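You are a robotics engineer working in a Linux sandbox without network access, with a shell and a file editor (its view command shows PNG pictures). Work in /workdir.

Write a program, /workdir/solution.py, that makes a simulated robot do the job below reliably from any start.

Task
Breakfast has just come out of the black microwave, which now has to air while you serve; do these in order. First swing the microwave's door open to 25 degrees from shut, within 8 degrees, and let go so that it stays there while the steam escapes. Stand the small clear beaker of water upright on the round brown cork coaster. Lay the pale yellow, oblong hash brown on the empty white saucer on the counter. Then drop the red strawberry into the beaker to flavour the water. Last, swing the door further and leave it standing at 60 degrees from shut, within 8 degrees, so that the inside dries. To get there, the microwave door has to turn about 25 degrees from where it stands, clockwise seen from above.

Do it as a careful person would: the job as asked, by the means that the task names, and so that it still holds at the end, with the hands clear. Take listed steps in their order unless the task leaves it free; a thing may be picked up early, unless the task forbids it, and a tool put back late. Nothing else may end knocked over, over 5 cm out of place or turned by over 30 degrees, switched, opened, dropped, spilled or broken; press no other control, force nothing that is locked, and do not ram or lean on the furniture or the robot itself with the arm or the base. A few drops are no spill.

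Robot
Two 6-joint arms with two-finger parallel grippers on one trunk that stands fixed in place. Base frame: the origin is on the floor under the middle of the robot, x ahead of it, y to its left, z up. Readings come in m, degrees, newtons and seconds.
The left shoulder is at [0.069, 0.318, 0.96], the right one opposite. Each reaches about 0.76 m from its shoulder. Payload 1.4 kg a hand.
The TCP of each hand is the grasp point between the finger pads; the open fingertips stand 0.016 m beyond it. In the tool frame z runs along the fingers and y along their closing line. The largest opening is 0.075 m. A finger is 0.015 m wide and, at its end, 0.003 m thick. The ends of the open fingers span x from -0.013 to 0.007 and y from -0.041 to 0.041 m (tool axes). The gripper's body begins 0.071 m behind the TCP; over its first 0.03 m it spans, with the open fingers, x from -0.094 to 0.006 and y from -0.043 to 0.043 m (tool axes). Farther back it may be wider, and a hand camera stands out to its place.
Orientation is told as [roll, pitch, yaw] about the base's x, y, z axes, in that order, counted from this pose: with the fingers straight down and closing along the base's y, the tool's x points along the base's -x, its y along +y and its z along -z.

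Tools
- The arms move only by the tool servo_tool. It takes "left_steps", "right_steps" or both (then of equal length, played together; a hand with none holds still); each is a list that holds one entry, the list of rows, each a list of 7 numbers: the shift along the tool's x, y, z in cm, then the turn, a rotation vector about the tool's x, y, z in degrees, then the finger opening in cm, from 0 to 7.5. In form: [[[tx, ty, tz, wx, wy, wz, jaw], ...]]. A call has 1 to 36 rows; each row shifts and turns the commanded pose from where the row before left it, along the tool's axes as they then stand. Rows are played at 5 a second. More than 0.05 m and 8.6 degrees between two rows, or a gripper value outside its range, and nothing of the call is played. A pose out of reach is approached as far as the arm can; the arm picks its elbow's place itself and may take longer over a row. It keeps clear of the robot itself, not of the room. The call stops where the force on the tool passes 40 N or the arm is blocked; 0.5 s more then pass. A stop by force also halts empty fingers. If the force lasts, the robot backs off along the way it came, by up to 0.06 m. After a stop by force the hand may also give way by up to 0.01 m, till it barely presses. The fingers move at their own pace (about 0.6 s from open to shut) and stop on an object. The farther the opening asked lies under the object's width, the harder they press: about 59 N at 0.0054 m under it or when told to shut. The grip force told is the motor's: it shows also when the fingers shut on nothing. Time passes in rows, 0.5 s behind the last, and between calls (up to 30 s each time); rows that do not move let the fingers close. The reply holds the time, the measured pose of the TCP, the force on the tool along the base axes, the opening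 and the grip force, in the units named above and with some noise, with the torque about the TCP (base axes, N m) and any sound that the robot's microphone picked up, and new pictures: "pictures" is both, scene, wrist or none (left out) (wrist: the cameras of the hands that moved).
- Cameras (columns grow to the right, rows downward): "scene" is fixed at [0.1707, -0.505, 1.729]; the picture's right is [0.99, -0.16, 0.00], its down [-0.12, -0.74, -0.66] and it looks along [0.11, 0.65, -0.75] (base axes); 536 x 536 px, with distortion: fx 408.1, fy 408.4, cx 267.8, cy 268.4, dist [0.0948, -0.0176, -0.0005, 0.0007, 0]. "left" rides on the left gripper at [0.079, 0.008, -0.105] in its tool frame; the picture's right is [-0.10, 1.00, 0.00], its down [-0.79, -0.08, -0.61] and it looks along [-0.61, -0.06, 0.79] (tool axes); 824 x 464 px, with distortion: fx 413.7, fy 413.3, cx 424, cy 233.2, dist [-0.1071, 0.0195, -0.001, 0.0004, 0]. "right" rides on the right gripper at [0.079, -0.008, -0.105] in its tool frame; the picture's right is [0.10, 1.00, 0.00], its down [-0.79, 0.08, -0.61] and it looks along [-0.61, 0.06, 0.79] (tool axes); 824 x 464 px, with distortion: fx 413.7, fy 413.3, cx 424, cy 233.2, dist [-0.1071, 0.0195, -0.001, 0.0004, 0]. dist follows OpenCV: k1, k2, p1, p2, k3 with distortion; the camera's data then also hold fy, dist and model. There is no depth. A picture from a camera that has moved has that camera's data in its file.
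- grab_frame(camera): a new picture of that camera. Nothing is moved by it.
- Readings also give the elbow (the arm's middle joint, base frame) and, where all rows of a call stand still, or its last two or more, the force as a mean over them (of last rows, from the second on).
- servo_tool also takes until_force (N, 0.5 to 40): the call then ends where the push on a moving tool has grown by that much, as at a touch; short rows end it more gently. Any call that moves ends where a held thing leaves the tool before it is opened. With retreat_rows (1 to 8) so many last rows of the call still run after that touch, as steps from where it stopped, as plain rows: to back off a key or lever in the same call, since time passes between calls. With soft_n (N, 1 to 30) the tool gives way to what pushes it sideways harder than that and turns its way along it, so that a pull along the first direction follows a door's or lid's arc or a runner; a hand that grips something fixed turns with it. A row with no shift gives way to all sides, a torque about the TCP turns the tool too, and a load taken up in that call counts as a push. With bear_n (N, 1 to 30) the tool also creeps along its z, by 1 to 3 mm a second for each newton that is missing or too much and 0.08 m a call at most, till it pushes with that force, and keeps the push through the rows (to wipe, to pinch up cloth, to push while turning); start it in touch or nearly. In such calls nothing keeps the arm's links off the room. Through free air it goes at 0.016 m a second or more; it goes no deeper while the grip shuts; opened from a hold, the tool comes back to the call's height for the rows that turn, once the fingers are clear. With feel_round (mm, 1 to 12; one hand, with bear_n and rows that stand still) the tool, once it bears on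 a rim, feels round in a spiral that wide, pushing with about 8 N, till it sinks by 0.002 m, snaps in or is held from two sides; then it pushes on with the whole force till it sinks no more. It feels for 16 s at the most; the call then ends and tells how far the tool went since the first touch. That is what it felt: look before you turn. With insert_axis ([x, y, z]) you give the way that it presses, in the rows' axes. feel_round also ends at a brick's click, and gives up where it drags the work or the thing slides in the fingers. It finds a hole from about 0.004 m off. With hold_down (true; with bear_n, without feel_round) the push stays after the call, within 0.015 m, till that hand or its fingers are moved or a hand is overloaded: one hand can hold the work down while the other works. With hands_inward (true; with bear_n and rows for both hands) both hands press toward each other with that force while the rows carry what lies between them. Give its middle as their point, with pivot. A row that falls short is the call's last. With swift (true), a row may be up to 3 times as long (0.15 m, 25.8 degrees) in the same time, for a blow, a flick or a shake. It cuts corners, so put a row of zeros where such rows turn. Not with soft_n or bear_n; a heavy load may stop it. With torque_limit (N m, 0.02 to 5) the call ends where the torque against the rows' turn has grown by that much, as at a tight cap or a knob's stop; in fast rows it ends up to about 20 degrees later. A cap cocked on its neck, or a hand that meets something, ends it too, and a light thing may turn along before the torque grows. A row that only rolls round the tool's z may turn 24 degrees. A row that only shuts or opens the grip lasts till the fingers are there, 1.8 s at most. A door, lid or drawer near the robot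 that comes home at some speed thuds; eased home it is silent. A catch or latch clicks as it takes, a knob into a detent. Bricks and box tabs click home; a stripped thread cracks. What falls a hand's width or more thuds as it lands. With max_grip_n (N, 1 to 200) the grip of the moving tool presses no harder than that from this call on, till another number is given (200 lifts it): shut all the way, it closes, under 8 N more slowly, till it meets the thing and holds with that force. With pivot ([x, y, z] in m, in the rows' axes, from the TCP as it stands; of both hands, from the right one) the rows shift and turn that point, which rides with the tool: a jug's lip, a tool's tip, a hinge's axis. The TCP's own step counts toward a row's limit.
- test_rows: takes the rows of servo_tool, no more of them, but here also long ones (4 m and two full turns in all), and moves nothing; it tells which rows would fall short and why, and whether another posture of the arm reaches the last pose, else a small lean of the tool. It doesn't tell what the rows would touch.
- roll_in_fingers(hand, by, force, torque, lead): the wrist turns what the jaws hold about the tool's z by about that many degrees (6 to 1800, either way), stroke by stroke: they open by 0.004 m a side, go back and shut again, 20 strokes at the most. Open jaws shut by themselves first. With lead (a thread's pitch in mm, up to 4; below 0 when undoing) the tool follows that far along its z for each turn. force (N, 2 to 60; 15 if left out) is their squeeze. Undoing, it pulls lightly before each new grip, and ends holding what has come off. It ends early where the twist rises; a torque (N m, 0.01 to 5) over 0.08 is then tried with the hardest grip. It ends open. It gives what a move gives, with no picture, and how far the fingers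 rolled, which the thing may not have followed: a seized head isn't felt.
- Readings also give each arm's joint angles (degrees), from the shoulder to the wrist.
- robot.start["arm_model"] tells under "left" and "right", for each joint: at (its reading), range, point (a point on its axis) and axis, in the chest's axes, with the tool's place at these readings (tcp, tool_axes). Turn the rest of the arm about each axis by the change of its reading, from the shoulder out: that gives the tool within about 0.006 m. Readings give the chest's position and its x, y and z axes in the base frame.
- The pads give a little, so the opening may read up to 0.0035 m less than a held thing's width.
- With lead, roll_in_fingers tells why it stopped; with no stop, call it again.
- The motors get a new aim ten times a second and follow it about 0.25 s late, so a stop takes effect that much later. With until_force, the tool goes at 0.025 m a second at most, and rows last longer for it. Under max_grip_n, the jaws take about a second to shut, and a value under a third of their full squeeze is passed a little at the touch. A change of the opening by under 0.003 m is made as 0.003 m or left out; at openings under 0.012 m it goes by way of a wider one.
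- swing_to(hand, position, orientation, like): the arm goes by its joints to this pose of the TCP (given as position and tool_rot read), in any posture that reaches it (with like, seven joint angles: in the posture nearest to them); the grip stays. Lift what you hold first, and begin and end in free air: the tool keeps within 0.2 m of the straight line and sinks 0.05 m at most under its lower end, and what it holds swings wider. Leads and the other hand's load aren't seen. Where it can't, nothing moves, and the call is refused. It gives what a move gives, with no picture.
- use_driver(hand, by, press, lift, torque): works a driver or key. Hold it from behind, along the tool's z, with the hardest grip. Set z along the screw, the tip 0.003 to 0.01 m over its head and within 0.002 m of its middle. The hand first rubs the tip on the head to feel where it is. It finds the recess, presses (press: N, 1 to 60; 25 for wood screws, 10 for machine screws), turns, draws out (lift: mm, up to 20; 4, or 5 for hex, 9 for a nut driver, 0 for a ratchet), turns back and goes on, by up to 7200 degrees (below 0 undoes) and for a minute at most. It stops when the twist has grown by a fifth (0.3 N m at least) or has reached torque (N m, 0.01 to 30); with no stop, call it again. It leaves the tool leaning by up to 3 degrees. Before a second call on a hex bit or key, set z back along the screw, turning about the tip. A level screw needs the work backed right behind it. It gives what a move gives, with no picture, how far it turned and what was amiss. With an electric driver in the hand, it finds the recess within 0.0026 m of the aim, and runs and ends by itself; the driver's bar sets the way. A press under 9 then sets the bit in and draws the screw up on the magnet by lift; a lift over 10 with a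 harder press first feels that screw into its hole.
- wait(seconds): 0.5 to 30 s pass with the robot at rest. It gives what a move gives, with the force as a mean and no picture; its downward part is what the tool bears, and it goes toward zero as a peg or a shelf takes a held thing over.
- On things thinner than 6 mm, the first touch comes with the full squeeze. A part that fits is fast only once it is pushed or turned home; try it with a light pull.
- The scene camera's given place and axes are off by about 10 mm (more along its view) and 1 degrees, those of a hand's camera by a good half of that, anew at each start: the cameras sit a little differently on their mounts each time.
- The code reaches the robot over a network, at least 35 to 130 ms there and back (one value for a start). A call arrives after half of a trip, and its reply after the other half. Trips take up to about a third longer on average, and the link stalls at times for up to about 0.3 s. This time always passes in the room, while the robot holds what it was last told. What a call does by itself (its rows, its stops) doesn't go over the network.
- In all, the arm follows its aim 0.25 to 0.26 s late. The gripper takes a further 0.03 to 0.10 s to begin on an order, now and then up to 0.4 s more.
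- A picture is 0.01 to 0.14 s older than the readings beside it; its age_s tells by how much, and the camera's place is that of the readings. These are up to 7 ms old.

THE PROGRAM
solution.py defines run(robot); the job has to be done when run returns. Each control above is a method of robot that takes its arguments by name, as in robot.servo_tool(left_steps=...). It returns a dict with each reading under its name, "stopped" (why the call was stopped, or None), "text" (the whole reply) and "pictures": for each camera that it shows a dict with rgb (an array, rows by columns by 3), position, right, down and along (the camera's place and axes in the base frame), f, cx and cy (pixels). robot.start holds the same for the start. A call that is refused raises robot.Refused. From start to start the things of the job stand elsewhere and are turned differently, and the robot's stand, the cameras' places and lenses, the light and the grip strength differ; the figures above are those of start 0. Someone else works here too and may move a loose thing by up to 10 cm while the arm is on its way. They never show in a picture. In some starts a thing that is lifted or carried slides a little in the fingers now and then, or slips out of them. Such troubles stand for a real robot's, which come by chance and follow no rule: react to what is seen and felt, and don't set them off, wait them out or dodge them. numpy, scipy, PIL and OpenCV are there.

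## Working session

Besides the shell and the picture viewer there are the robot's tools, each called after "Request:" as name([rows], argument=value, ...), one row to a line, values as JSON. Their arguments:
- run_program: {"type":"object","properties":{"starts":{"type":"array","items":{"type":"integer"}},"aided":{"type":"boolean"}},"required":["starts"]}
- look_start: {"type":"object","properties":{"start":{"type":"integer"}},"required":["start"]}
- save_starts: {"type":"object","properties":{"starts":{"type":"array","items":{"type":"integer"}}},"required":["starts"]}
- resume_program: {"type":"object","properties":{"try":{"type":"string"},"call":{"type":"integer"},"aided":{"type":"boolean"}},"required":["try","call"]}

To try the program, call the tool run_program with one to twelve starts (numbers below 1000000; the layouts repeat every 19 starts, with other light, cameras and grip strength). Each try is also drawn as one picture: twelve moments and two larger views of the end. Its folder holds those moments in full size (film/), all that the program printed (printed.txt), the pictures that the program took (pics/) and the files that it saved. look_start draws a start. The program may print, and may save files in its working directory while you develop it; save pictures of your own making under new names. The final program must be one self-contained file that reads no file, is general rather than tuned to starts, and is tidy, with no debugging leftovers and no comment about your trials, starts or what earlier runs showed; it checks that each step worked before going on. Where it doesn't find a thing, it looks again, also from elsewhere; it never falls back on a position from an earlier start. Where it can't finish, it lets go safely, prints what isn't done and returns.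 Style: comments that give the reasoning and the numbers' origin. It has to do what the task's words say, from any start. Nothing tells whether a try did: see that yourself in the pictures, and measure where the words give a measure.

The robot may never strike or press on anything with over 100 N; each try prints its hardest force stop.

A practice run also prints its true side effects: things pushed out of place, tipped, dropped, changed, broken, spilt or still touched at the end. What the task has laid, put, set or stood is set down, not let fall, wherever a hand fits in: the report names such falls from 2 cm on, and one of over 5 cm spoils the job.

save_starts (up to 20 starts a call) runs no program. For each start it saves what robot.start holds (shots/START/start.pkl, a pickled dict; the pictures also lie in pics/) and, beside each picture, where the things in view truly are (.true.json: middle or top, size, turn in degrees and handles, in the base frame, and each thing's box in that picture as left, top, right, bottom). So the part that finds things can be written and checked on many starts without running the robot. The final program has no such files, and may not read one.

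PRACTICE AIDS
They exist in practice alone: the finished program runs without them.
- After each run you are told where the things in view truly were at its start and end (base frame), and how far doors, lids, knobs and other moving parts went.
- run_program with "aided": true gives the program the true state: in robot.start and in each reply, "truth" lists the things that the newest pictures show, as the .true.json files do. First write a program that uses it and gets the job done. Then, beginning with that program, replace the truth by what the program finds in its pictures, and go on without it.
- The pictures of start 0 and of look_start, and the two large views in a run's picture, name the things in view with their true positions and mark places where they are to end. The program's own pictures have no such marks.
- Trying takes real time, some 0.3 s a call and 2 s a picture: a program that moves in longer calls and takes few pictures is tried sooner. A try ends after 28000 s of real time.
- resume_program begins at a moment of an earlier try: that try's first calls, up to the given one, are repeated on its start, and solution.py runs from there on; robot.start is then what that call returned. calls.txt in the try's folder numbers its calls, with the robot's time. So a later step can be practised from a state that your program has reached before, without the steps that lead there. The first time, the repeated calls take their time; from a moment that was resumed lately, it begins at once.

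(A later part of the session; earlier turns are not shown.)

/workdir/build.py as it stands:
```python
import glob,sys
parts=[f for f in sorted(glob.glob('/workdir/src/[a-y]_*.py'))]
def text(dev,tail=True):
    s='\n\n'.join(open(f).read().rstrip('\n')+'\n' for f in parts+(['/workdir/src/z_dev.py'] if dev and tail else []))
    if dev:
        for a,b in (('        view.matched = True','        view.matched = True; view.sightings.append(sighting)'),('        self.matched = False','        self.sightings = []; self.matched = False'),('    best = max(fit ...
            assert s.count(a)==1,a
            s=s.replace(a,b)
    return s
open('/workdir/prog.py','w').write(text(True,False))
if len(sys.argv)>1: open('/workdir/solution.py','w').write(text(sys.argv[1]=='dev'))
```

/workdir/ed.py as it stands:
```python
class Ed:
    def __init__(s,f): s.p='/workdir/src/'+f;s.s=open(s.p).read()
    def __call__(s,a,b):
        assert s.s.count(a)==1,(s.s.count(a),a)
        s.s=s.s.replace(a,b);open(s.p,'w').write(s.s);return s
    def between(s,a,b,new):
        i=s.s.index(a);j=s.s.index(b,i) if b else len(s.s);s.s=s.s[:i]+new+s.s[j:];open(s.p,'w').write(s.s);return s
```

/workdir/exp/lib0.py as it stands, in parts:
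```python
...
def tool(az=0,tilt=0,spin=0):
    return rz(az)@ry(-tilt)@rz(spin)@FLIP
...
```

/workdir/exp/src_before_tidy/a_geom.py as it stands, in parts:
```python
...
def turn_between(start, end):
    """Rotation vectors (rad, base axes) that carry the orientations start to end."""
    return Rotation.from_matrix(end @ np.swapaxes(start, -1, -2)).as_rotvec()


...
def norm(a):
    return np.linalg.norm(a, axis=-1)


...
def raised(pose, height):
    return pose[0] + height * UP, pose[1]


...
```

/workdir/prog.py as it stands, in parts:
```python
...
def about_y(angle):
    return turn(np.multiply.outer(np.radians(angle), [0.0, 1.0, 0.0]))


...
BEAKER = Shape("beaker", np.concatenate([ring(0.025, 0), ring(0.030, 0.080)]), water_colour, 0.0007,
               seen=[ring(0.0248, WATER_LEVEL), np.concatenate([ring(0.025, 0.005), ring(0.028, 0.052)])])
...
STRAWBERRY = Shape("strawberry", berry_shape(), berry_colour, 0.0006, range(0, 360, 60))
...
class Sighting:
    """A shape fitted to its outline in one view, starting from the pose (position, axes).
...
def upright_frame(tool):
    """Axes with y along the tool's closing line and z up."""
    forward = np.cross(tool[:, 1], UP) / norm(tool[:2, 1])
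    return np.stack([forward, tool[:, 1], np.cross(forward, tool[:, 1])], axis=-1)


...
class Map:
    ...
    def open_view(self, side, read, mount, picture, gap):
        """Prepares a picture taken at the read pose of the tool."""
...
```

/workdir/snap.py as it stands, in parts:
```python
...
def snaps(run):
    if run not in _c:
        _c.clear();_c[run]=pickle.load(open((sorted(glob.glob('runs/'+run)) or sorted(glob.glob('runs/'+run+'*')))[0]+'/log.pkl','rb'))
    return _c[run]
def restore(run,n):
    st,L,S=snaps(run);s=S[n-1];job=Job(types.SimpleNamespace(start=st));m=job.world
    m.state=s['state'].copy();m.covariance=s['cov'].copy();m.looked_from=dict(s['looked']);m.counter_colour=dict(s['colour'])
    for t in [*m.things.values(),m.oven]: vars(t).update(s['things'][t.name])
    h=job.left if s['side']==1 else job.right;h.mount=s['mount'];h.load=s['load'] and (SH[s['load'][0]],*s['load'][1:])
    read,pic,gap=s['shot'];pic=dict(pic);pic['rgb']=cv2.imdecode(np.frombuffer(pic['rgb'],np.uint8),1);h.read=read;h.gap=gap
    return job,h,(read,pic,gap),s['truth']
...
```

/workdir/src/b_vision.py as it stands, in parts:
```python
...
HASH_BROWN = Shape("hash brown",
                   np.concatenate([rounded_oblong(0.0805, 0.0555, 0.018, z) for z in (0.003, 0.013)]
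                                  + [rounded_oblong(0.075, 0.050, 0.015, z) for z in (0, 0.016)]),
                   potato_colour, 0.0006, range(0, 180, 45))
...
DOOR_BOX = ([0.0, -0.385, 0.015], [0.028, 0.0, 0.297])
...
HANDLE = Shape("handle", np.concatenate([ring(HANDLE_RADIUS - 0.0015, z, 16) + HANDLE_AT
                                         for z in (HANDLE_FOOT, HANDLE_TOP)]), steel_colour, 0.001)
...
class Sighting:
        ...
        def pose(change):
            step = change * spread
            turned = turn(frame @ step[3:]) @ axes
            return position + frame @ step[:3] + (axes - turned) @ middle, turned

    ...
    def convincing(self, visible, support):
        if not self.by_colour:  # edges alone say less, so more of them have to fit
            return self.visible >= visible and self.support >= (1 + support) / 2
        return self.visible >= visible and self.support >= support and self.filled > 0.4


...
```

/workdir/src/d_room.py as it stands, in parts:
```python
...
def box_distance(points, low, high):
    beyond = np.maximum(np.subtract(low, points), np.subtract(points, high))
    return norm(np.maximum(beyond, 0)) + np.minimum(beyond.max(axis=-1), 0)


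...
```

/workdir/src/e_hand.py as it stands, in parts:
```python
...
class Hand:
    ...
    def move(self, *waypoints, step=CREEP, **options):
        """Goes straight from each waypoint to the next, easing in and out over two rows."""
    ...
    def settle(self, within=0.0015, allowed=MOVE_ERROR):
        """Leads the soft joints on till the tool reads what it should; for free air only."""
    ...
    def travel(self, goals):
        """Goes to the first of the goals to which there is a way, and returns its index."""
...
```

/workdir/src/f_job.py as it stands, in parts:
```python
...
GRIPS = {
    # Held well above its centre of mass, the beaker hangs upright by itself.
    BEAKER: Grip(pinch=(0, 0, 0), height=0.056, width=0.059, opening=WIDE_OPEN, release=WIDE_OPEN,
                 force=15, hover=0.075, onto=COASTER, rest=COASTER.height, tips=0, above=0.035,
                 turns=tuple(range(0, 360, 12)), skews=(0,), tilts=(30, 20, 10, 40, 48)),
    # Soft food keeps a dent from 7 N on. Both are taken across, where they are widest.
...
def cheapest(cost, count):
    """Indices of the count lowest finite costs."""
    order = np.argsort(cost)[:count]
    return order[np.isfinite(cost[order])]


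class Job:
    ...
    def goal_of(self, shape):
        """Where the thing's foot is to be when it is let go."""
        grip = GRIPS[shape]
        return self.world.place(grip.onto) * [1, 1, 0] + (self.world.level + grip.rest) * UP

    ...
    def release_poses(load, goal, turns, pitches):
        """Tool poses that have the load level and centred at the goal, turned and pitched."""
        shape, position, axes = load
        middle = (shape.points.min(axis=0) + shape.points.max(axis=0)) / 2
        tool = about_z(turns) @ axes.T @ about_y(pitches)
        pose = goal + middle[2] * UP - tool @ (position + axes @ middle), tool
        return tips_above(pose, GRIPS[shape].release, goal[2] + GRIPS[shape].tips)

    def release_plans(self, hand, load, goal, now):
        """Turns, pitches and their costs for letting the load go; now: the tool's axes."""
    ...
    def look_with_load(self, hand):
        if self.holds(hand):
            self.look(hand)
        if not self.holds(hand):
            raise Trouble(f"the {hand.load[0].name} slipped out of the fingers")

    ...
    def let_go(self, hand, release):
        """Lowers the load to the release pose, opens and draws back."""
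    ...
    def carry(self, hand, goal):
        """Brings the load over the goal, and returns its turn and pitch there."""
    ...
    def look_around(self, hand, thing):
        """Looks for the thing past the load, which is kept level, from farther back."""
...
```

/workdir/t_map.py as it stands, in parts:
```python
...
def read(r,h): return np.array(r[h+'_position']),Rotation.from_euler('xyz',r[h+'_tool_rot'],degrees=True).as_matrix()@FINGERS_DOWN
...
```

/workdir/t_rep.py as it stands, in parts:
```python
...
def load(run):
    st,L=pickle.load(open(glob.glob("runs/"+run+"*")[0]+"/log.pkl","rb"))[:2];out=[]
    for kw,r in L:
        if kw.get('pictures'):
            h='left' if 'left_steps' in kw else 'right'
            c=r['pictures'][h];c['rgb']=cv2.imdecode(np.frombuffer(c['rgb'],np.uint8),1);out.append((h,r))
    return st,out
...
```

```bash
cd /workdir && cat > tmp_a.py <<'E'
from snap import *
import os
np.set_printoptions(precision=1,suppress=True,linewidth=200)
rows=[]
for d in sorted(glob.glob('runs/02[1-5]_*')):
    if not os.path.exists(d+'/log.pkl'): continue
    run=d[5:]
    try: st,L,S=snaps(run)
    except Exception as e: continue
    first=None
    for n,s in enumerate(S,1):
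        if s['load'] and s['load'][0]=='hash brown':
            job,h,shot,T=restore(run,n);tcp,tool=h.pose;f=upright_frame(tool)
            if first is None: first=h.load
            shape,position,axes=first
            v=job.world.open_view(h.side,shot[0],h.mount,shot[1],shot[2])
            r=[]
            for sp in ([.004,.001,.0006,.01,.02,.15],[.004,.001,.004,.01,.02,.15],[.004,.001,.003,.01,.2,.15]):
                b=max((Sighting(v,shape,tcp+tool@position,tool@axes,np.array(sp),frame=f,reach=re) for re in (10,24)),key=lambda s:s.merit)
                up=f.T@b.axes[:,2];dp=f.T@(b.position-tcp-tool@position)*1000
                r+=[b.merit,np.degrees(np.arctan2(up[0],up[2])),dp[0],dp[2]]
            rows.append(r)
            if max(r[4],r[8])>r[0]+.05: print(run,n,np.round(r,2).tolist())
        else: first=None
rows=np.array(rows);np.set_printoptions(precision=3);print(len(rows));print(rows.mean(0));print(rows.std(0))
E
python tmp_a.py
```

```text
021_start1 25 [0.44, -0.37, 2.36, -0.67, 0.5, -1.5, 3.35, -2.04, 0.51, -2.65, 3.76, -2.64]
021_start1 26 [0.33, 2.44, 1.68, -0.18, 0.39, 0.5, 3.65, -2.81, 0.43, -1.86, 4.07, -3.77]
021_start14 20 [0.31, -0.84, -0.32, 0.1, 0.31, -0.44, -0.87, 1.16, 0.38, -7.49, 1.14, -3.39]
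021_start14 21 [0.32, 6.44, -0.03, -0.53, 0.41, 3.49, 1.27, -4.6, 0.48, 0.5, 1.79, -5.62]
021_start15 23 [0.39, -0.56, -0.4, -0.03, 0.37, -0.96, 0.76, -2.1, 0.45, -4.42, 0.36, -2.32]
021_start6 23 [0.33, -0.11, -1.22, -0.83, 0.42, -0.84, -0.72, -3.21, 0.43, -8.13, -0.16, -1.5]
021_start6 24 [0.34, 5.56, -1.07, -0.57, 0.41, 5.31, -0.91, -2.31, 0.41, 4.4, -0.84, -2.4]
022_start1902 21 [0.34, -0.68, 0.27, 0.19, 0.35, -0.21, -0.47, 1.18, 0.42, -7.46, 5.15, -4.79]
022_start1903 24 [0.32, 0.87, -0.01, -0.43, 0.38, 0.15, 0.51, -2.68, 0.43, -7.99, 1.82, -6.38]
022_start1904 22 [0.32, -0.87, 0.94, 0.12, 0.32, -0.71, 0.79, 0.46, 0.4, -6.61, 2.27, -2.74]
022_start1905 21 [0.43, 0.21, -7.78, -0.19, 0.44, -2.47, 2.0, -6.34, 0.49, -5.21, 2.49, -7.17]
024_start3810 23 [0.12, 0.26, 2.66, 0.18, 0.14, 2.68, 5.62, -3.07, 0.18, 9.81, -0.25, 0.02]
024_start3813 20 [0.25, -0.76, 1.95, 0.3, 0.25, -0.02, 0.32, 2.01, 0.33, -7.44, 5.69, -4.56]
024_start3816 22 [0.41, 0.88, 0.72, -0.28, 0.43, 0.64, 1.24, -0.7, 0.46, -0.13, 2.05, -1.17]
024_start3818 22 [0.36, 1.09, -0.85, -0.62, 0.36, -0.08, 0.14, -3.02, 0.43, -6.02, 3.03, -7.65]
024_start3818 23 [0.29, -1.57, -1.66, -0.48, 0.33, -2.55, -0.5, -2.37, 0.35, -9.7, 2.46, -7.37]
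025_start5701 21 [0.39, 2.98, -1.56, 0.0, 0.39, 1.28, 2.3, -3.6, 0.44, -1.05, 2.69, -4.56]
025_start5703 24 [0.2, 5.43, -1.52, 0.25, 0.27, 5.7, -1.82, 3.95, 0.28, -1.79, -0.62, -0.65]
025_start5706 28 [0.39, -1.53, 1.67, 0.23, 0.38, 0.09, 1.53, -3.96, 0.45, -5.95, 2.52, -1.94]
025_start5712 22 [0.42, -0.35, 0.26, -0.01, 0.39, -2.52, 3.76, -3.96, 0.48, -4.23, 4.66, -4.91]
025_start5712 24 [0.41, 4.52, 0.19, -0.07, 0.41, 2.94, 3.05, -4.34, 0.49, -1.48, 6.51, -8.54]
025_start5712 29 [0.44, 0.54, -1.38, -0.15, 0.44, 0.14, -0.55, -0.94, 0.5, -4.39, 3.9, -5.64]
025_start5712 30 [0.43, 0.27, -1.28, -0.28, 0.49, -2.07, 2.34, -3.88, 0.52, -3.48, 2.99, -4.61]
025_start5712 31 [0.44, -0.37, -1.16, -0.19, 0.49, -2.52, 1.94, -3.36, 0.52, -3.65, 2.52, -3.95]
025_start5712 38 [0.41, 0.48, 3.52, -0.65, 0.48, -0.37, 5.17, -1.8, 0.51, -1.18, 5.92, -2.34]
65
[ 0.374  0.658  0.202 -0.093  0.387  0.106  1.377 -1.513  0.416 -2.621  2.394 -3.01 ]
[0.084 1.797 1.799 0.275 0.085 1.791 1.731 1.98  0.084 3.248 1.978 2.352]
```

```bash
cd /workdir && python - <<'E'
from ed import Ed
e=Ed('b_vision.py')
e.between('    # It can slide along the pads and swing about','    # A fit finds it from about','''    # A small outline says little about the distance, so the fit is held to the way that
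    # each can go in the pads: the berry sinks and swings, the flat hash brown moves along.
    along, sinking, swing = (0.004, 0.0007, 0.02) if shape is HASH_BROWN else (0.0007, 0.005, 0.15)
    spread, frame = np.array([along, 0.001, sinking, 0.01, swing, 0.15]), upright_frame(tool)
''')
e('''    return ((best.position - tcp) @ tool, tool.T @ best.axes) if best.convincing(0.25, 0.55) else (position, axes)
''','''    if not best.convincing(0.25, 0.55):
        return position, axes
    return (best.position - tcp) @ tool, tool.T @ best.axes
''')
e('''        guesses = np.concatenate([guesses, random.normal(varied, spread * np.array([0.0012, 0.0006, 0.0012, 2.5]))])
''','''        varied = random.normal(varied, spread * np.array([0.0012, 0.0006, 0.0012, 2.5]))
        guesses = np.concatenate([guesses, varied])
''')
e=Ed('f_job.py')
e('''        # But pushed up in the pads, the hash brown would make the fingers shut further.
        hand.move(raised(release, 0 if shape is HASH_BROWN else -0.003), step=0.004)''','''        # But pushed up in the pads, the hash brown would make the fingers shut further.
        hand.move(raised(release, 0.002 if shape is HASH_BROWN else -0.003), step=0.004)''')
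e.between('    def carry(self, hand, goal):','    def look_around(','''    def carry(self, hand, goal):
        """Brings the load over the goal, and looks at both."""
        turns, pitches, cost = self.release_plans(hand, hand.load, goal, hand.pose[1])
        above = GRIPS[hand.load[0]].above
        hand.travel([raised(self.release_poses(hand.load, goal, turns[index], pitches[index]), above)
                     for index in cheapest(cost, 6)])
        hand.settle(0.003)
        self.look_with_load(hand)

    def release_below(self, hand, goal):
        """The release pose straight under the hand; None if the last look has made it a bad one."""
        turns, pitches, cost = self.release_plans(hand, hand.load, goal, hand.pose[1])
        positions, axes = self.release_poses(hand.load, goal, turns, pitches)
        index = np.argmin(norm(turn_between(axes, hand.pose[1])))
        way = positions[index] - hand.pose[0]
        if norm(way[:2]) < 0.012 and way[2] < -0.008 and cost[index] < cost.min() + 2:
            return positions[index], axes[index]
        return None

''')
e('''                if onto.known:
                    plan = self.carry(hand, self.goal_of(shape))
                    release = self.release_poses(hand.load, self.goal_of(shape), *plan)
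                    way = release[0] - hand.pose[0]
                if not (onto.fresh or onto.known and just_seen):
                    self.look_around(hand, onto)
                    just_seen = True
                elif norm(way[:2]) < 0.012 and way[2] < -0.008:  # the rest is straight down
                    return self.let_go(hand, release)
''','''                if onto.known:
                    self.carry(hand, self.goal_of(shape))
                if not (onto.fresh or onto.known and just_seen):
                    self.look_around(hand, onto)
                    just_seen = True
                elif release := self.release_below(hand, self.goal_of(shape)):
                    return self.let_go(hand, release)
''')
e('''                plan = self.carry(hand, spot)
                return self.let_go(hand, self.release_poses(hand.load, spot, *plan))
''','''                for _ in range(2):
                    self.carry(hand, spot)
                    if release := self.release_below(hand, spot):
                        return self.let_go(hand, release)
''')
e=Ed('d_room.py')
e('''        parts.append(box_distance(on_door, *DOOR_BOX))
''','''        parts.append(box_distance(on_door, *DOOR_BOX) - DOOR_MARGIN * (HANDLE not in without))
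''')
e('''# The robot's own stand''','''DOOR_MARGIN = 0.007  # by which a degree of error in its angle moves its free edge
# The robot's own stand''')
e=Ed('e_hand.py')
e('''        self.trail = None  # the poses of the last move
''','''        self.trail = None  # the poses of the last move
        self.leaning = False  # whether the last reply told of a link that touched something
''')
e('''        # A row that falls short ends''','''        self.leaning = "leant on" in reply["text"]
        # A row that falls short ends''')
e('''        through the friction. Then it goes back by 0.025 along the way it came."""
        if norm(self.read[0] - self.wanted[0]) > allowed:''','''        through the friction. Then it goes back by 0.025 along the way it came."""
        if self.leaning or norm(self.read[0] - self.wanted[0]) > allowed:''')
E
python build.py; python --version; grep -n "def turn_between" -A8 src/a_geom.py; cat fake.py; awk 'length>110{print FILENAME": "FNR}' src/[a-y]*.py
```

```text
Python 3.13.15
37:def turn_between(start, end):
38-    """Rotation vectors (rad, base axes) that carry the orientations start to end."""
39-    return Rotation.from_matrix(end @ np.swapaxes(start, -1, -2)).as_rotvec()
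40-
41-
42-def about_z(angle):
43-    return turn(np.multiply.outer(np.radians(angle), UP))
44-
45-
"""Kinematic stand-in for planning tests: perfect arm, map filled from the true layout."""
import sys,time
from dev import *
import prog as S
from prog import *
NAME={'cork coaster':COASTER,'side saucer':SAUCER,'hash brown':HASH_BROWN,'strawberry':STRAWBERRY,'water beaker':BEAKER}
class Fake:
    def __init__(s,st):
        s.start=st;s.p={h:(np.array(st[h+'_position']),Rotation.from_euler('xyz',st[h+'_tool_rot'],degrees=True).as_matrix()@FINGERS_DOWN) for h in('left','right')};s.gap={'left':.075,'right':.075};s.rows=0;s.calls=0;s.trace=[]
    def servo_tool(s,left_steps=None,right_steps=None,**kw):
        h='left' if left_steps else 'right';p,R=s.p[h];rows=(left_steps or right_steps)[0];assert len(rows)<=36
        for r in rows:
            assert norm(np.array(r[:3]))<=5 and norm(np.array(r[3:6]))<=8.6,r
            p=p+R@np.array(r[:3])/100;R=R@turn(np.radians(r[3:6]));s.trace.append((h,p,R))
        s.p[h]=p,R;s.gap[h]=r[6]/100 or {15:.059,4.5:.054,4.0:.032}.get(kw.get('max_grip_n'),.014 if 'max_grip_n' in kw else s.gap[h]);s.rows+=len(rows);s.calls+=1
        o={'stopped':None}
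        for h in s.p: o.update({h+'_position':s.p[h][0],h+'_tool_rot':Rotation.from_matrix(s.p[h][1]@FINGERS_DOWN).as_euler('xyz',degrees=True),h+'_finger_gap':s.gap[h]})
        return o
def setup(n,move=None):
    T=truth(n);rb=Fake(start(n));job=Job(rb);w=job.world
    def look(hand,shot=None):
        for t in [*w.things.values(),w.oven]: t.fresh=True
    job.look=look
    for h in job.hands:
        h.move(raised(h.pose,max(.97-h.pose[0][2],0)),step=TRAVEL)
    job.park(job.right)
    for h in job.hands:
        for pose in listed(SURVEY[h.name]): h.travel([pose])
        job.park(h)
    pv=T['microwave door']['pivot'];w.reset(w.oven.slot,[*pv[:2],0,0],[0]*4);w.oven.known=True
    for k,sh in NAME.items():
        c=np.array(T[k]['centre'])+(about_z(T[k]['yaw'])@[.0046,0,0] if sh is STRAWBERRY else 0)
        w.put(w.things[sh],c,T[k]['yaw'],.001)
    cl=job.room.clutter=Clutter(w);X,Y=np.meshgrid(*[cl.CORNER[i]+(np.arange(cl.SIZE[i])+.5)*cl.STEP for i in(0,1)],indexing='ij');H=np.zeros(X.shape)
    dy=pv[1]-.818;hx=T['hash brown']['centre'][0]
    fx=T['funnel']['centre'][0] if 'funnel' in T else pv[0]+.15
    sx=T['stone coaster']['centre'][0] if 'stone coaster' in T else {10:.588}.get(n,fx-.044)
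    dx=T['saucer']['centre'][0] if 'saucer' in T else fx+.017
    for cx,cy,r,h in((sx,.066+dy,.048,.08),(dx,.22+dy,.085,.026),(dx,.22+dy,.055,.125),(dx+.01,.205+dy,.025,.19),(fx,-.273+dy,.055,.06),(fx,-.273+dy,.012,.24)): H=np.maximum(H,h*(np.hypot(X-cx,Y-cy)<r))
    H=np.maximum(H,.26*((X>fx-.012)&(Y>-.21+dy)&(Y<0+dy)))
    cl.heights=np.ceil(H/cl.STEP).astype(int)
    return job,rb
if __name__=='__main__':
  for n in map(int,sys.argv[1:]):
    t0=time.time();job,rb=setup(n);out=[]
    def desc(h):
        p,R=h.pose;z=R[:,2];y=R[:,1];return '%s h%.0f t%.0f j%.0f'%(h.name[0],np.degrees(np.arctan2(-y[0],y[1])),np.degrees(np.arccos(-z[2])),joint_room(h.joints(p[None],R[None]))[0])
    for h in job.hands:
        def sj(o,h=h,f=h.set_jaw,**kw):
            if o==0 or (h.jaw==0): 
                p,R=h.pose;wo=[HANDLE]+[t.shape for t in job.world.things.values() if norm((job.world.place(t.shape)-p)[:2])<.03]
                out.append(('[' if o==0 else '')+desc(h)+' c%.0f'%(1000*job.room.clearance(h,p[None],R[None],without=wo,gap=max(o,h.gap))[0])+('>' if o==0 else ']'))
            f(o,**kw)
        h.set_jaw=sj
    ok=[job.attempt(s) for s in(lambda:job.swing_door(25),lambda:job.serve(BEAKER),lambda:job.serve(HASH_BROWN),lambda:job.serve(STRAWBERRY),lambda:job.swing_door(60))]
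    print(n,''.join('+' if o else '-' for o in ok),'%.0fs %dc %dr'%(time.time()-t0,rb.calls,rb.rows),''.join(out),flush=True)
```

```bash
cd /workdir && python - <<'E'
from ed import Ed
e=Ed('e_hand.py')
e('''        self.leaning = "leant on" in reply["text"]
''','''        self.leaning = any(self.name in line and "leant on" in line for line in reply["text"].splitlines())
''')
s=open('fake.py').read()
s=s.replace("o={'stopped':None}","o={'stopped':None,'text':'','left_grip_force':0,'right_grip_force':0}")
s=s.replace("    job.look=look\n","""    job.look=look
    for h in job.hands:
        def gg(width,force,h=h): h.jaw=0;rb.gap[h.name]=h.gap=width
        h.grasp_gently=gg
    pu=job.pick_up
    def pick(shape):
        h=pu(shape)
        if shape is BEAKER and SW:
            _,p,A=h.load;tcp,tool=h.pose;f=upright_frame(tool);pin=-(tool@p)@f+[0,0,.018]
            h.load=shape,-tool.T@f@about_y(SW)@pin,about_y(SW)@A
        return h
    job.pick_up=pick
    cf=job.confirm
    def conf(hand,thing):
        if thing.shape is STRAWBERRY: thing.held=thing.known=True
        else: thing.held=False;thing.known=True
    job.confirm=conf
""").replace("class Fake:","import os;SW=float(os.environ.get('SW',0))\nclass Fake:")
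open('fake.py','w').write(s)
E
python build.py; nproc; (python fake.py 0 1 2 3 4 5 6 7 8 9 > o1.txt 2>&1 &  python fake.py 10 11 12 13 14 15 16 17 18 > o2.txt 2>&1; wait); cat o1.txt o2.txt | cut -c1-260
```

```text
2
Trouble: the fingers missed the door's handle
Trouble: the fingers missed the door's handle
Trouble: the fingers missed the door's handle
Trouble: the fingers missed the door's handle
Trouble: the fingers missed the door's handle
Trouble: the fingers missed the door's handle
Trouble: the fingers missed the door's handle
Trouble: the fingers missed the door's handle
Trouble: no hand can take the beaker where it was
Trouble: no hand can take the beaker where it was
Trouble: no hand can take the beaker where it was
Trouble: no hand can take the beaker where it was
Trouble: no hand can take the beaker where it was
Trouble: no hand can take the beaker where it was
Trouble: no hand can take the beaker where it was
Trouble: no hand can take the beaker where it was
Trouble: no hand can take the hash brown where it was
Trouble: no hand can take the hash brown where it was
Trouble: no hand can take the hash brown where it was
Trouble: no hand can take the hash brown where it was
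Trouble: no hand can take the hash brown where it was
Trouble: no hand can take the hash brown where it was
Trouble: no hand can take the hash brown where it was
Trouble: no hand can take the hash brown where it was
Trouble: no hand can take the strawberry where it was
Trouble: no hand can take the strawberry where it was
Trouble: no hand can take the strawberry where it was
Trouble: no hand can take the strawberry where it was
Trouble: no hand can take the strawberry where it was
Trouble: no hand can take the strawberry where it was
Trouble: no hand can take the strawberry where it was
Trouble: no hand can take the strawberry where it was
Trouble: the fingers missed the door's handle
Trouble: the fingers missed the door's handle
Trouble: the fingers missed the door's handle
Trouble: the fingers missed the door's handle
Trouble: the fingers missed the door's handle
Trouble: the fingers missed the door's handle
Trouble: the fingers missed the door's handle
Trouble: the fingers missed the door's handle
0 ----- 8s 222c 798r [l h10 t65 j38 c15>l h10 t65 j38 c15][l h-10 t55 j42 c18>l h-10 t55 j42 c18][l h0 t65 j47 c18>l h0 t65 j47 c18][l h10 t55 j49 c15>l h10 t55 j49 c15][l h10 t55 j60 c16>l h10 t55 j60 c16][l h-10 t65 j36 c15>l h-10 t65 j36 c15][l h20 t65 j47 
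Trouble: the fingers missed the door's handle
Trouble: the fingers missed the door's handle
Trouble: the fingers missed the door's handle
Trouble: the fingers missed the door's handle
Trouble: the fingers missed the door's handle
Trouble: the fingers missed the door's handle
Trouble: the fingers missed the door's handle
Trouble: the fingers missed the door's handle
Trouble: no hand can take the beaker where it was
Trouble: no hand can take the beaker where it was
Trouble: no hand can take the beaker where it was
Trouble: no hand can take the beaker where it was
Trouble: no hand can take the beaker where it was
Trouble: no hand can take the beaker where it was
Trouble: no hand can take the beaker where it was
Trouble: no hand can take the beaker where it was
Trouble: no hand can take the hash brown where it was
Trouble: no hand can take the hash brown where it was
Trouble: no hand can take the hash brown where it was
Trouble: no hand can take the hash brown where it was
Trouble: no hand can take the hash brown where it was
Trouble: no hand can take the hash brown where it was
Trouble: no hand can take the hash brown where it was
Trouble: no hand can take the hash brown where it was
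Trouble: no hand can take the strawberry where it was
Trouble: no hand can take the strawberry where it was
Trouble: no hand can take the strawberry where it was
Trouble: no hand can take the strawberry where it was
Trouble: no hand can take the strawberry where it was
Trouble: no hand can take the strawberry where it was
Trouble: no hand can take the strawberry where it was
Trouble: no hand can take the strawberry where it was
Trouble: the fingers missed the door's handle
Trouble: the fingers missed the door's handle
Trouble: the fingers missed the door's handle
Trouble: the fingers missed the door's handle
Trouble: the fingers missed the door's handle
Trouble: the fingers missed the door's handle
Trouble: the fingers missed the door's handle
Trouble: the fingers missed the door's handle
1 ----- 8s 222c 804r [l h10 t65 j38 c15>l h10 t65 j38 c15][l h-10 t55 j42 c18>l h-10 t55 j42 c18][l h0 t65 j47 c18>l h0 t65 j47 c18][l h10 t55 j49 c15>l h10 t55 j49 c15][l h10 t55 j60 c16>l h10 t55 j60 c16][l h-10 t65 j36 c15>l h-10 t65 j36 c15][l h20 t65 j47 
Trouble: the fingers missed the door's handle
Trouble: the fingers missed the door's handle
Trouble: the fingers missed the door's handle
Trouble: the fingers missed the door's handle
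Trouble: the fingers missed the door's handle
Trouble: the fingers missed the door's handle
Trouble: the fingers missed the door's handle
Trouble: the fingers missed the door's handle
Trouble: no hand can take the beaker where it was
Trouble: no hand can take the beaker where it was
Trouble: no hand can take the beaker where it was
Trouble: no hand can take the beaker where it was
Trouble: no hand can take the beaker where it was
Trouble: no hand can take the beaker where it was
Trouble: no hand can take the beaker where it was
Trouble: no hand can take the beaker where it was
Trouble: no hand can take the hash brown where it was
Trouble: no hand can take the hash brown where it was
Trouble: no hand can take the hash brown where it was
Trouble: no hand can take the hash brown where it was
Trouble: no hand can take the hash brown where it was
Trouble: no hand can take the hash brown where it was
Trouble: no hand can take the hash brown where it was
Trouble: no hand can take the hash brown where it was
Trouble: no hand can take the strawberry where it was
Trouble: no hand can take the strawberry where it was
Trouble: no hand can take the strawberry where it was
Trouble: no hand can take the strawberry where it was
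Trouble: no hand can take the strawberry where it was
Trouble: no hand can take the strawberry where it was
Trouble: no hand can take the strawberry where it was
Trouble: no hand can take the strawberry where it was
Trouble: the fingers missed the door's handle
Trouble: the fingers missed the door's handle
Trouble: the fingers missed the door's handle
Trouble: the fingers missed the door's handle
Trouble: the fingers missed the door's handle
Trouble: the fingers missed the door's handle
Trouble: the fingers missed the door's handle
Trouble: the fingers missed the door's handle
2 ----- 8s 222c 796r [l h10 t65 j38 c15>l h10 t65 j38 c15][l h-10 t55 j42 c18>l h-10 t55 j42 c18][l h0 t65 j47 c18>l h0 t65 j47 c18][l h10 t55 j49 c15>l h10 t55 j49 c15][l h10 t55 j60 c16>l h10 t55 j60 c16][l h-10 t65 j36 c15>l h-10 t65 j36 c15][l h20 t65 j47 
Trouble: the fingers missed the door's handle
Trouble: the fingers missed the door's handle
Trouble: the fingers missed the door's handle
Trouble: the fingers missed the door's handle
Trouble: the fingers missed the door's handle
Trouble: the fingers missed the door's handle
Trouble: the fingers missed the door's handle
Trouble: the fingers missed the door's handle
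Trouble: no hand can take the beaker where it was
Trouble: no hand can take the beaker where it was
Trouble: no hand can take the beaker where it was
Trouble: no hand can take the beaker where it was
Trouble: no hand can take the beaker where it was
Trouble: no hand can take the beaker where it was
Trouble: no hand can take the beaker where it was
Trouble: no hand can take the beaker where it was
Trouble: no hand can take the hash brown where it was
Trouble: no hand can take the hash brown where it was
Trouble: no hand can take the hash brown where it was
Trouble: no hand can take the hash brown where it was
Trouble: no hand can take the hash brown where it was
Trouble: no hand can take the hash brown where it was
Trouble: no hand can take the hash brown where it was
Trouble: no hand can take the hash brown where it was
Trouble: no hand can take the strawberry where it was
Trouble: no hand can take the strawberry where it was
Trouble: no hand can take the strawberry where it was
Trouble: no hand can take the strawberry where it was
Trouble: no hand can take the strawberry where it was
Trouble: no hand can take the strawberry where it was
Trouble: no hand can take the strawberry where it was
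Trouble: no hand can take the strawberry where it was
Trouble: the fingers missed the door's handle
Trouble: the fingers missed the door's handle
Trouble: the fingers missed the door's handle
Trouble: the fingers missed the door's handle
Trouble: the fingers missed the door's handle
Trouble: the fingers missed the door's handle
Trouble: the fingers missed the door's handle
Trouble: the fingers missed the door's handle
3 ----- 20s 253c 1204r [l h10 t65 j38 c15>l h10 t65 j38 c15][l h-10 t55 j42 c18>l h-10 t55 j42 c18][l h0 t65 j47 c18>l h0 t65 j47 c18][l h10 t55 j49 c15>l h10 t55 j49 c15][l h10 t55 j60 c16>l h10 t55 j60 c16][l h-10 t65 j36 c15>l h-10 t65 j36 c15][l h20 t65 j4
Trouble: the fingers missed the door's handle
Trouble: the fingers missed the door's handle
Trouble: the fingers missed the door's handle
Trouble: the fingers missed the door's handle
Trouble: the fingers missed the door's handle
Trouble: the fingers missed the door's handle
Trouble: the fingers missed the door's handle
Trouble: the fingers missed the door's handle
Trouble: no hand can take the beaker where it was
Trouble: no hand can take the beaker where it was
Trouble: no hand can take the beaker where it was
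Trouble: no hand can take the beaker where it was
Trouble: no hand can take the beaker where it was
Trouble: no hand can take the beaker where it was
Trouble: no hand can take the beaker where it was
Trouble: no hand can take the beaker where it was
Trouble: no hand can take the hash brown where it was
Trouble: no hand can take the hash brown where it was
Trouble: no hand can take the hash brown where it was
Trouble: no hand can take the hash brown where it was
Trouble: no hand can take the hash brown where it was
Trouble: no hand can take the hash brown where it was
Trouble: no hand can take the hash brown where it was
Trouble: no hand can take the hash brown where it was
Trouble: no hand can take the strawberry where it was
Trouble: no hand can take the strawberry where it was
Trouble: no hand can take the strawberry where it was
Trouble: no hand can take the strawberry where it was
Trouble: no hand can take the strawberry where it was
Trouble: no hand can take the strawberry where it was
Trouble: no hand can take the strawberry where it was
Trouble: no hand can take the strawberry where it was
Trouble: the fingers missed the door's handle
Trouble: the fingers missed the door's handle
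Trouble: the fingers missed the door's handle
Trouble: the fingers missed the door's handle
Trouble: the fingers missed the door's handle
Trouble: the fingers missed the door's handle
Trouble: the fingers missed the door's handle
Trouble: the fingers missed the door's handle
4 ----- 8s 222c 792r [l h0 t65 j41 c19>l h0 t65 j41 c19][l h10 t55 j55 c15>l h10 t55 j55 c15][l h0 t65 j41 c18>l h0 t65 j41 c18][l h-10 t55 j37 c18>l h-10 t55 j37 c18][l h20 t65 j47 c11>l h20 t65 j47 c11][l h-20 t65 j21 c14>l h-20 t65 j21 c14][l h20 t55 j64 c1
Trouble: the fingers missed the door's handle
Trouble: the fingers missed the door's handle
Trouble: the fingers missed the door's handle
Trouble: the fingers missed the door's handle
Trouble: the fingers missed the door's handle
Trouble: the fingers missed the door's handle
Trouble: the fingers missed the door's handle
Trouble: the fingers missed the door's handle
Trouble: no hand can take the beaker where it was
Trouble: no hand can take the beaker where it was
Trouble: no hand can take the beaker where it was
Trouble: no hand can take the beaker where it was
Trouble: no hand can take the beaker where it was
Trouble: no hand can take the beaker where it was
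Trouble: no hand can take the beaker where it was
Trouble: no hand can take the beaker where it was
Trouble: no hand can take the hash brown where it was
Trouble: no hand can take the hash brown where it was
Trouble: no hand can take the hash brown where it was
Trouble: no hand can take the hash brown where it was
Trouble: no hand can take the hash brown where it was
Trouble: no hand can take the hash brown where it was
Trouble: no hand can take the hash brown where it was
Trouble: no hand can take the hash brown where it was
Trouble: no hand can take the strawberry where it was
Trouble: no hand can take the strawberry where it was
Trouble: no hand can take the strawberry where it was
Trouble: no hand can take the strawberry where it was
Trouble: no hand can take the strawberry where it was
Trouble: no hand can take the strawberry where it was
Trouble: no hand can take the strawberry where it was
Trouble: no hand can take the strawberry where it was
Trouble: the fingers missed the door's handle
Trouble: the fingers missed the door's handle
Trouble: the fingers missed the door's handle
Trouble: the fingers missed the door's handle
Trouble: the fingers missed the door's handle
Trouble: the fingers missed the door's handle
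Trouble: the fingers missed the door's handle
Trouble: the fingers missed the door's handle
5 ----- 10s 237c 896r [l h0 t65 j41 c19>l h0 t65 j41 c19][l h10 t55 j55 c15>l h10 t55 j55 c15][l h0 t65 j41 c18>l h0 t65 j41 c18][l h-10 t55 j37 c18>l h-10 t55 j37 c18][l h20 t65 j47 c11>l h20 t65 j47 c11][l h-20 t65 j21 c14>l h-20 t65 j21 c14][l h20 t55 j64 c
Trouble: the fingers missed the door's handle
Trouble: the fingers missed the door's handle
Trouble: the fingers missed the door's handle
Trouble: the fingers missed the door's handle
Trouble: the fingers missed the door's handle
Trouble: the fingers missed the door's handle
Trouble: the fingers missed the door's handle
Trouble: the fingers missed the door's handle
Trouble: no hand can take the beaker where it was
Trouble: no hand can take the beaker where it was
Trouble: no hand can take the beaker where it was
Trouble: no hand can take the beaker where it was
Trouble: no hand can take the beaker where it was
Trouble: no hand can take the beaker where it was
Trouble: no hand can take the beaker where it was
Trouble: no hand can take the beaker where it was
Trouble: no hand can take the hash brown where it was
Trouble: no hand can take the hash brown where it was
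Trouble: no hand can take the hash brown where it was
Trouble: no hand can take the hash brown where it was
Trouble: no hand can take the hash brown where it was
Trouble: no hand can take the hash brown where it was
Trouble: no hand can take the hash brown where it was
Trouble: no hand can take the hash brown where it was
Trouble: no hand can take the strawberry where it was
Trouble: no hand can take the strawberry where it was
Trouble: no hand can take the strawberry where it was
Trouble: no hand can take the strawberry where it was
Trouble: no hand can take the strawberry where it was
< truncated lines 277-511 >
...ere it was
Trouble: no hand can take the hash brown where it was
Trouble: no hand can take the hash brown where it was
Trouble: no hand can take the hash brown where it was
Trouble: no hand can take the hash brown where it was
Trouble: no hand can take the hash brown where it was
Trouble: no hand can take the hash brown where it was
Trouble: no hand can take the strawberry where it was
Trouble: no hand can take the strawberry where it was
Trouble: no hand can take the strawberry where it was
Trouble: no hand can take the strawberry where it was
Trouble: no hand can take the strawberry where it was
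Trouble: no hand can take the strawberry where it was
Trouble: no hand can take the strawberry where it was
Trouble: no hand can take the strawberry where it was
Trouble: the fingers missed the door's handle
Trouble: the fingers missed the door's handle
Trouble: the fingers missed the door's handle
Trouble: the fingers missed the door's handle
Trouble: the fingers missed the door's handle
Trouble: the fingers missed the door's handle
Trouble: the fingers missed the door's handle
Trouble: the fingers missed the door's handle
12 ----- 11s 262c 1241r [l h0 t54 j44 c22>l h0 t54 j44 c22][l h20 t55 j39 c14>l h20 t55 j39 c14][l h10 t65 j31 c15>l h10 t65 j31 c15][l h-10 t64 j31 c18>l h-10 t64 j31 c18][l h10 t54 j52 c18>l h10 t54 j52 c18][l h30 t65 j40 c10>l h30 t65 j40 c10][l h-20 t54 j3
Trouble: the fingers missed the door's handle
Trouble: the fingers missed the door's handle
Trouble: the fingers missed the door's handle
Trouble: the fingers missed the door's handle
Trouble: the fingers missed the door's handle
Trouble: the fingers missed the door's handle
Trouble: the fingers missed the door's handle
Trouble: the fingers missed the door's handle
Trouble: no hand can take the beaker where it was
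Trouble: no hand can take the beaker where it was
Trouble: no hand can take the beaker where it was
Trouble: no hand can take the beaker where it was
Trouble: no hand can take the beaker where it was
Trouble: no hand can take the beaker where it was
Trouble: no hand can take the beaker where it was
Trouble: no hand can take the beaker where it was
Trouble: no hand can take the hash brown where it was
Trouble: no hand can take the hash brown where it was
Trouble: no hand can take the hash brown where it was
Trouble: no hand can take the hash brown where it was
Trouble: no hand can take the hash brown where it was
Trouble: no hand can take the hash brown where it was
Trouble: no hand can take the hash brown where it was
Trouble: no hand can take the hash brown where it was
Trouble: no hand can take the strawberry where it was
Trouble: no hand can take the strawberry where it was
Trouble: no hand can take the strawberry where it was
Trouble: no hand can take the strawberry where it was
Trouble: no hand can take the strawberry where it was
Trouble: no hand can take the strawberry where it was
Trouble: no hand can take the strawberry where it was
Trouble: no hand can take the strawberry where it was
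Trouble: the fingers missed the door's handle
Trouble: the fingers missed the door's handle
Trouble: the fingers missed the door's handle
Trouble: the fingers missed the door's handle
Trouble: the fingers missed the door's handle
Trouble: the fingers missed the door's handle
Trouble: the fingers missed the door's handle
Trouble: the fingers missed the door's handle
13 ----- 8s 222c 796r [l h10 t65 j38 c15>l h10 t65 j38 c15][l h-10 t55 j42 c18>l h-10 t55 j42 c18][l h0 t65 j47 c18>l h0 t65 j47 c18][l h10 t55 j49 c15>l h10 t55 j49 c15][l h10 t55 j60 c16>l h10 t55 j60 c16][l h-10 t65 j36 c15>l h-10 t65 j36 c15][l h20 t65 j47
Trouble: the fingers missed the door's handle
Trouble: the fingers missed the door's handle
Trouble: the fingers missed the door's handle
Trouble: the fingers missed the door's handle
Trouble: the fingers missed the door's handle
Trouble: the fingers missed the door's handle
Trouble: the fingers missed the door's handle
Trouble: the fingers missed the door's handle
Trouble: no hand can take the beaker where it was
Trouble: no hand can take the beaker where it was
Trouble: no hand can take the beaker where it was
Trouble: no hand can take the beaker where it was
Trouble: no hand can take the beaker where it was
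Trouble: no hand can take the beaker where it was
Trouble: no hand can take the beaker where it was
Trouble: no hand can take the beaker where it was
Trouble: no hand can take the hash brown where it was
Trouble: no hand can take the hash brown where it was
Trouble: no hand can take the hash brown where it was
Trouble: no hand can take the hash brown where it was
Trouble: no hand can take the hash brown where it was
Trouble: no hand can take the hash brown where it was
Trouble: no hand can take the hash brown where it was
Trouble: no hand can take the hash brown where it was
Trouble: no hand can take the strawberry where it was
Trouble: no hand can take the strawberry where it was
Trouble: no hand can take the strawberry where it was
Trouble: no hand can take the strawberry where it was
Trouble: no hand can take the strawberry where it was
Trouble: no hand can take the strawberry where it was
Trouble: no hand can take the strawberry where it was
Trouble: no hand can take the strawberry where it was
Trouble: the fingers missed the door's handle
Trouble: the fingers missed the door's handle
Trouble: the fingers missed the door's handle
Trouble: the fingers missed the door's handle
Trouble: the fingers missed the door's handle
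Trouble: the fingers missed the door's handle
Trouble: the fingers missed the door's handle
Trouble: the fingers missed the door's handle
14 ----- 9s 238c 892r [l h10 t65 j38 c15>l h10 t65 j38 c15][l h-10 t55 j42 c18>l h-10 t55 j42 c18][l h0 t65 j47 c18>l h0 t65 j47 c18][l h10 t55 j49 c15>l h10 t55 j49 c15][l h10 t55 j60 c16>l h10 t55 j60 c16][l h-10 t65 j36 c15>l h-10 t65 j36 c15][l h20 t65 j47
Trouble: the fingers missed the door's handle
Trouble: the fingers missed the door's handle
Trouble: the fingers missed the door's handle
Trouble: the fingers missed the door's handle
Trouble: the fingers missed the door's handle
Trouble: the fingers missed the door's handle
Trouble: the fingers missed the door's handle
Trouble: the fingers missed the door's handle
Trouble: no hand can take the beaker where it was
Trouble: no hand can take the beaker where it was
Trouble: no hand can take the beaker where it was
Trouble: no hand can take the beaker where it was
Trouble: no hand can take the beaker where it was
Trouble: no hand can take the beaker where it was
Trouble: no hand can take the beaker where it was
Trouble: no hand can take the beaker where it was
Trouble: no hand can take the hash brown where it was
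Trouble: no hand can take the hash brown where it was
Trouble: no hand can take the hash brown where it was
Trouble: no hand can take the hash brown where it was
Trouble: no hand can take the hash brown where it was
Trouble: no hand can take the hash brown where it was
Trouble: no hand can take the hash brown where it was
Trouble: no hand can take the hash brown where it was
Trouble: no hand can take the strawberry where it was
Trouble: no hand can take the strawberry where it was
Trouble: no hand can take the strawberry where it was
Trouble: no hand can take the strawberry where it was
Trouble: no hand can take the strawberry where it was
Trouble: no hand can take the strawberry where it was
Trouble: no hand can take the strawberry where it was
Trouble: no hand can take the strawberry where it was
Trouble: the fingers missed the door's handle
Trouble: the fingers missed the door's handle
Trouble: the fingers missed the door's handle
Trouble: the fingers missed the door's handle
Trouble: the fingers missed the door's handle
Trouble: the fingers missed the door's handle
Trouble: the fingers missed the door's handle
Trouble: the fingers missed the door's handle
15 ----- 11s 238c 1084r [l h10 t65 j38 c15>l h10 t65 j38 c15][l h-10 t55 j42 c18>l h-10 t55 j42 c18][l h0 t65 j47 c18>l h0 t65 j47 c18][l h10 t55 j49 c15>l h10 t55 j49 c15][l h10 t55 j60 c16>l h10 t55 j60 c16][l h-10 t65 j36 c15>l h-10 t65 j36 c15][l h20 t65 j
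Trouble: the fingers missed the door's handle
Trouble: the fingers missed the door's handle
Trouble: the fingers missed the door's handle
Trouble: the fingers missed the door's handle
Trouble: the fingers missed the door's handle
Trouble: the fingers missed the door's handle
Trouble: the fingers missed the door's handle
Trouble: the fingers missed the door's handle
Trouble: no hand can take the beaker where it was
Trouble: no hand can take the beaker where it was
Trouble: no hand can take the beaker where it was
Trouble: no hand can take the beaker where it was
Trouble: no hand can take the beaker where it was
Trouble: no hand can take the beaker where it was
Trouble: no hand can take the beaker where it was
Trouble: no hand can take the beaker where it was
Trouble: no hand can take the hash brown where it was
Trouble: no hand can take the hash brown where it was
Trouble: no hand can take the hash brown where it was
Trouble: no hand can take the hash brown where it was
Trouble: no hand can take the hash brown where it was
Trouble: no hand can take the hash brown where it was
Trouble: no hand can take the hash brown where it was
Trouble: no hand can take the hash brown where it was
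Trouble: no hand can take the strawberry where it was
Trouble: no hand can take the strawberry where it was
Trouble: no hand can take the strawberry where it was
Trouble: no hand can take the strawberry where it was
Trouble: no hand can take the strawberry where it was
Trouble: no hand can take the strawberry where it was
Trouble: no hand can take the strawberry where it was
Trouble: no hand can take the strawberry where it was
Trouble: the fingers missed the door's handle
Trouble: the fingers missed the door's handle
Trouble: the fingers missed the door's handle
Trouble: the fingers missed the door's handle
Trouble: the fingers missed the door's handle
Trouble: the fingers missed the door's handle
Trouble: the fingers missed the door's handle
Trouble: the fingers missed the door's handle
16 ----- 10s 237c 989r [l h0 t54 j44 c22>l h0 t54 j44 c22][l h20 t55 j39 c14>l h20 t55 j39 c14][l h10 t65 j31 c15>l h10 t65 j31 c15][l h-10 t64 j31 c18>l h-10 t64 j31 c18][l h10 t54 j52 c18>l h10 t54 j52 c18][l h30 t65 j40 c10>l h30 t65 j40 c10][l h-20 t54 j31
Trouble: the fingers missed the door's handle
Trouble: the fingers missed the door's handle
Trouble: the fingers missed the door's handle
Trouble: the fingers missed the door's handle
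Trouble: the fingers missed the door's handle
Trouble: the fingers missed the door's handle
Trouble: the fingers missed the door's handle
Trouble: the fingers missed the door's handle
Trouble: no hand can take the beaker where it was
Trouble: no hand can take the beaker where it was
Trouble: no hand can take the beaker where it was
Trouble: no hand can take the beaker where it was
Trouble: no hand can take the beaker where it was
Trouble: no hand can take the beaker where it was
Trouble: no hand can take the beaker where it was
Trouble: no hand can take the beaker where it was
Trouble: no hand can take the hash brown where it was
Trouble: no hand can take the hash brown where it was
Trouble: no hand can take the hash brown where it was
Trouble: no hand can take the hash brown where it was
Trouble: no hand can take the hash brown where it was
Trouble: no hand can take the hash brown where it was
Trouble: no hand can take the hash brown where it was
Trouble: no hand can take the hash brown where it was
Trouble: no hand can take the strawberry where it was
Trouble: no hand can take the strawberry where it was
Trouble: no hand can take the strawberry where it was
Trouble: no hand can take the strawberry where it was
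Trouble: no hand can take the strawberry where it was
Trouble: no hand can take the strawberry where it was
Trouble: no hand can take the strawberry where it was
Trouble: no hand can take the strawberry where it was
Trouble: the fingers missed the door's handle
Trouble: the fingers missed the door's handle
Trouble: the fingers missed the door's handle
Trouble: the fingers missed the door's handle
Trouble: the fingers missed the door's handle
Trouble: the fingers missed the door's handle
Trouble: the fingers missed the door's handle
Trouble: the fingers missed the door's handle
17 ----- 8s 222c 793r [l h0 t65 j41 c19>l h0 t65 j41 c19][l h10 t55 j55 c15>l h10 t55 j55 c15][l h0 t65 j41 c18>l h0 t65 j41 c18][l h-10 t55 j37 c18>l h-10 t55 j37 c18][l h20 t65 j47 c11>l h20 t65 j47 c11][l h-20 t65 j21 c14>l h-20 t65 j21 c14][l h20 t55 j64 c
Trouble: the fingers missed the door's handle
Trouble: the fingers missed the door's handle
Trouble: the fingers missed the door's handle
Trouble: the fingers missed the door's handle
Trouble: the fingers missed the door's handle
Trouble: the fingers missed the door's handle
Trouble: the fingers missed the door's handle
Trouble: the fingers missed the door's handle
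Trouble: no hand can take the beaker where it was
Trouble: no hand can take the beaker where it was
Trouble: no hand can take the beaker where it was
Trouble: no hand can take the beaker where it was
Trouble: no hand can take the beaker where it was
Trouble: no hand can take the beaker where it was
Trouble: no hand can take the beaker where it was
Trouble: no hand can take the beaker where it was
Trouble: no hand can take the hash brown where it was
Trouble: no hand can take the hash brown where it was
Trouble: no hand can take the hash brown where it was
Trouble: no hand can take the hash brown where it was
Trouble: no hand can take the hash brown where it was
Trouble: no hand can take the hash brown where it was
Trouble: no hand can take the hash brown where it was
Trouble: no hand can take the hash brown where it was
Trouble: no hand can take the strawberry where it was
Trouble: no hand can take the strawberry where it was
Trouble: no hand can take the strawberry where it was
Trouble: no hand can take the strawberry where it was
Trouble: no hand can take the strawberry where it was
Trouble: no hand can take the strawberry where it was
Trouble: no hand can take the strawberry where it was
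Trouble: no hand can take the strawberry where it was
Trouble: the fingers missed the door's handle
Trouble: the fingers missed the door's handle
Trouble: the fingers missed the door's handle
Trouble: the fingers missed the door's handle
Trouble: the fingers missed the door's handle
Trouble: the fingers missed the door's handle
Trouble: the fingers missed the door's handle
Trouble: the fingers missed the door's handle
18 ----- 15s 238c 1121r [l h0 t65 j41 c19>l h0 t65 j41 c19][l h10 t55 j55 c15>l h10 t55 j55 c15][l h0 t65 j41 c18>l h0 t65 j41 c18][l h-10 t55 j37 c18>l h-10 t55 j37 c18][l h20 t65 j47 c11>l h20 t65 j47 c11][l h-20 t65 j21 c14>l h-20 t65 j21 c14][l h20 t55 j64
```

```bash
cd /workdir && python - <<'E'
s=open('fake.py').read()
s=s.replace("s.gap[h]=r[6]/100 or {15:.059,4.5:.054,4.0:.032}.get(kw.get('max_grip_n'),.014 if 'max_grip_n' in kw else s.gap[h])","s.gap[h]=r[6]/100 or (.059 if kw.get('max_grip_n')==15 else .014 if abs(s.gap[h]-.042)<1e-4 else s.gap[h])")
s=s.replace("cl.heights=np.ceil(H/cl.STEP).astype(int)","cl.heights=np.ceil(H/cl.STEP).astype(int);cl.solid=np.arange(cl.SIZE[2])<cl.heights[...,None];cl.field=None")
open('fake.py','w').write(s)
E
python fake.py 0 2>&1 | tail -4 | cut -c1-330
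```

```text
Trouble: something holds the left hand back
Trouble: something holds the left hand back
Trouble: something holds the left hand back
0 +++++ 22s 296c 1248r [l h10 t65 j38 c15>l h-15 t65 j12 c19]r h17 t30 j37 c43]l h-69 t10 j25 c24]r h41 t40 j51 c73][l h35 t75 j18 c9>l h15 t75 j2 c13]
```

```bash
cd /workdir && sed -i 's/^import os;SW=/JOINT_DRAG[:]=1e-6\nimport os;SW=/' fake.py && cat > fk.sh <<'E'
#!/bin/bash
# all layouts through the stand-in; prints only summary lines and counts of troubles
cd /workdir; export OMP_NUM_THREADS=1
python fake.py 0 1 2 3 4 5 6 7 8 9 > o1.txt 2>&1 &
python fake.py 10 11 12 13 14 15 16 17 18 > o2.txt 2>&1; wait
cat o1.txt o2.txt | awk '/^Trouble/{t[$0]++;next}{s="";for(k in t)s=s" {"t[k]"x"substr(k,9,40)"}";delete t;print substr($0,1,'${1:-170}') s}' | head -40
E
chmod +x fk.sh; ./fk.sh 150
```

```text
Still running in the background as job /tmp/bash_jobs.1000/8dab715a154d (pid 12188).
```

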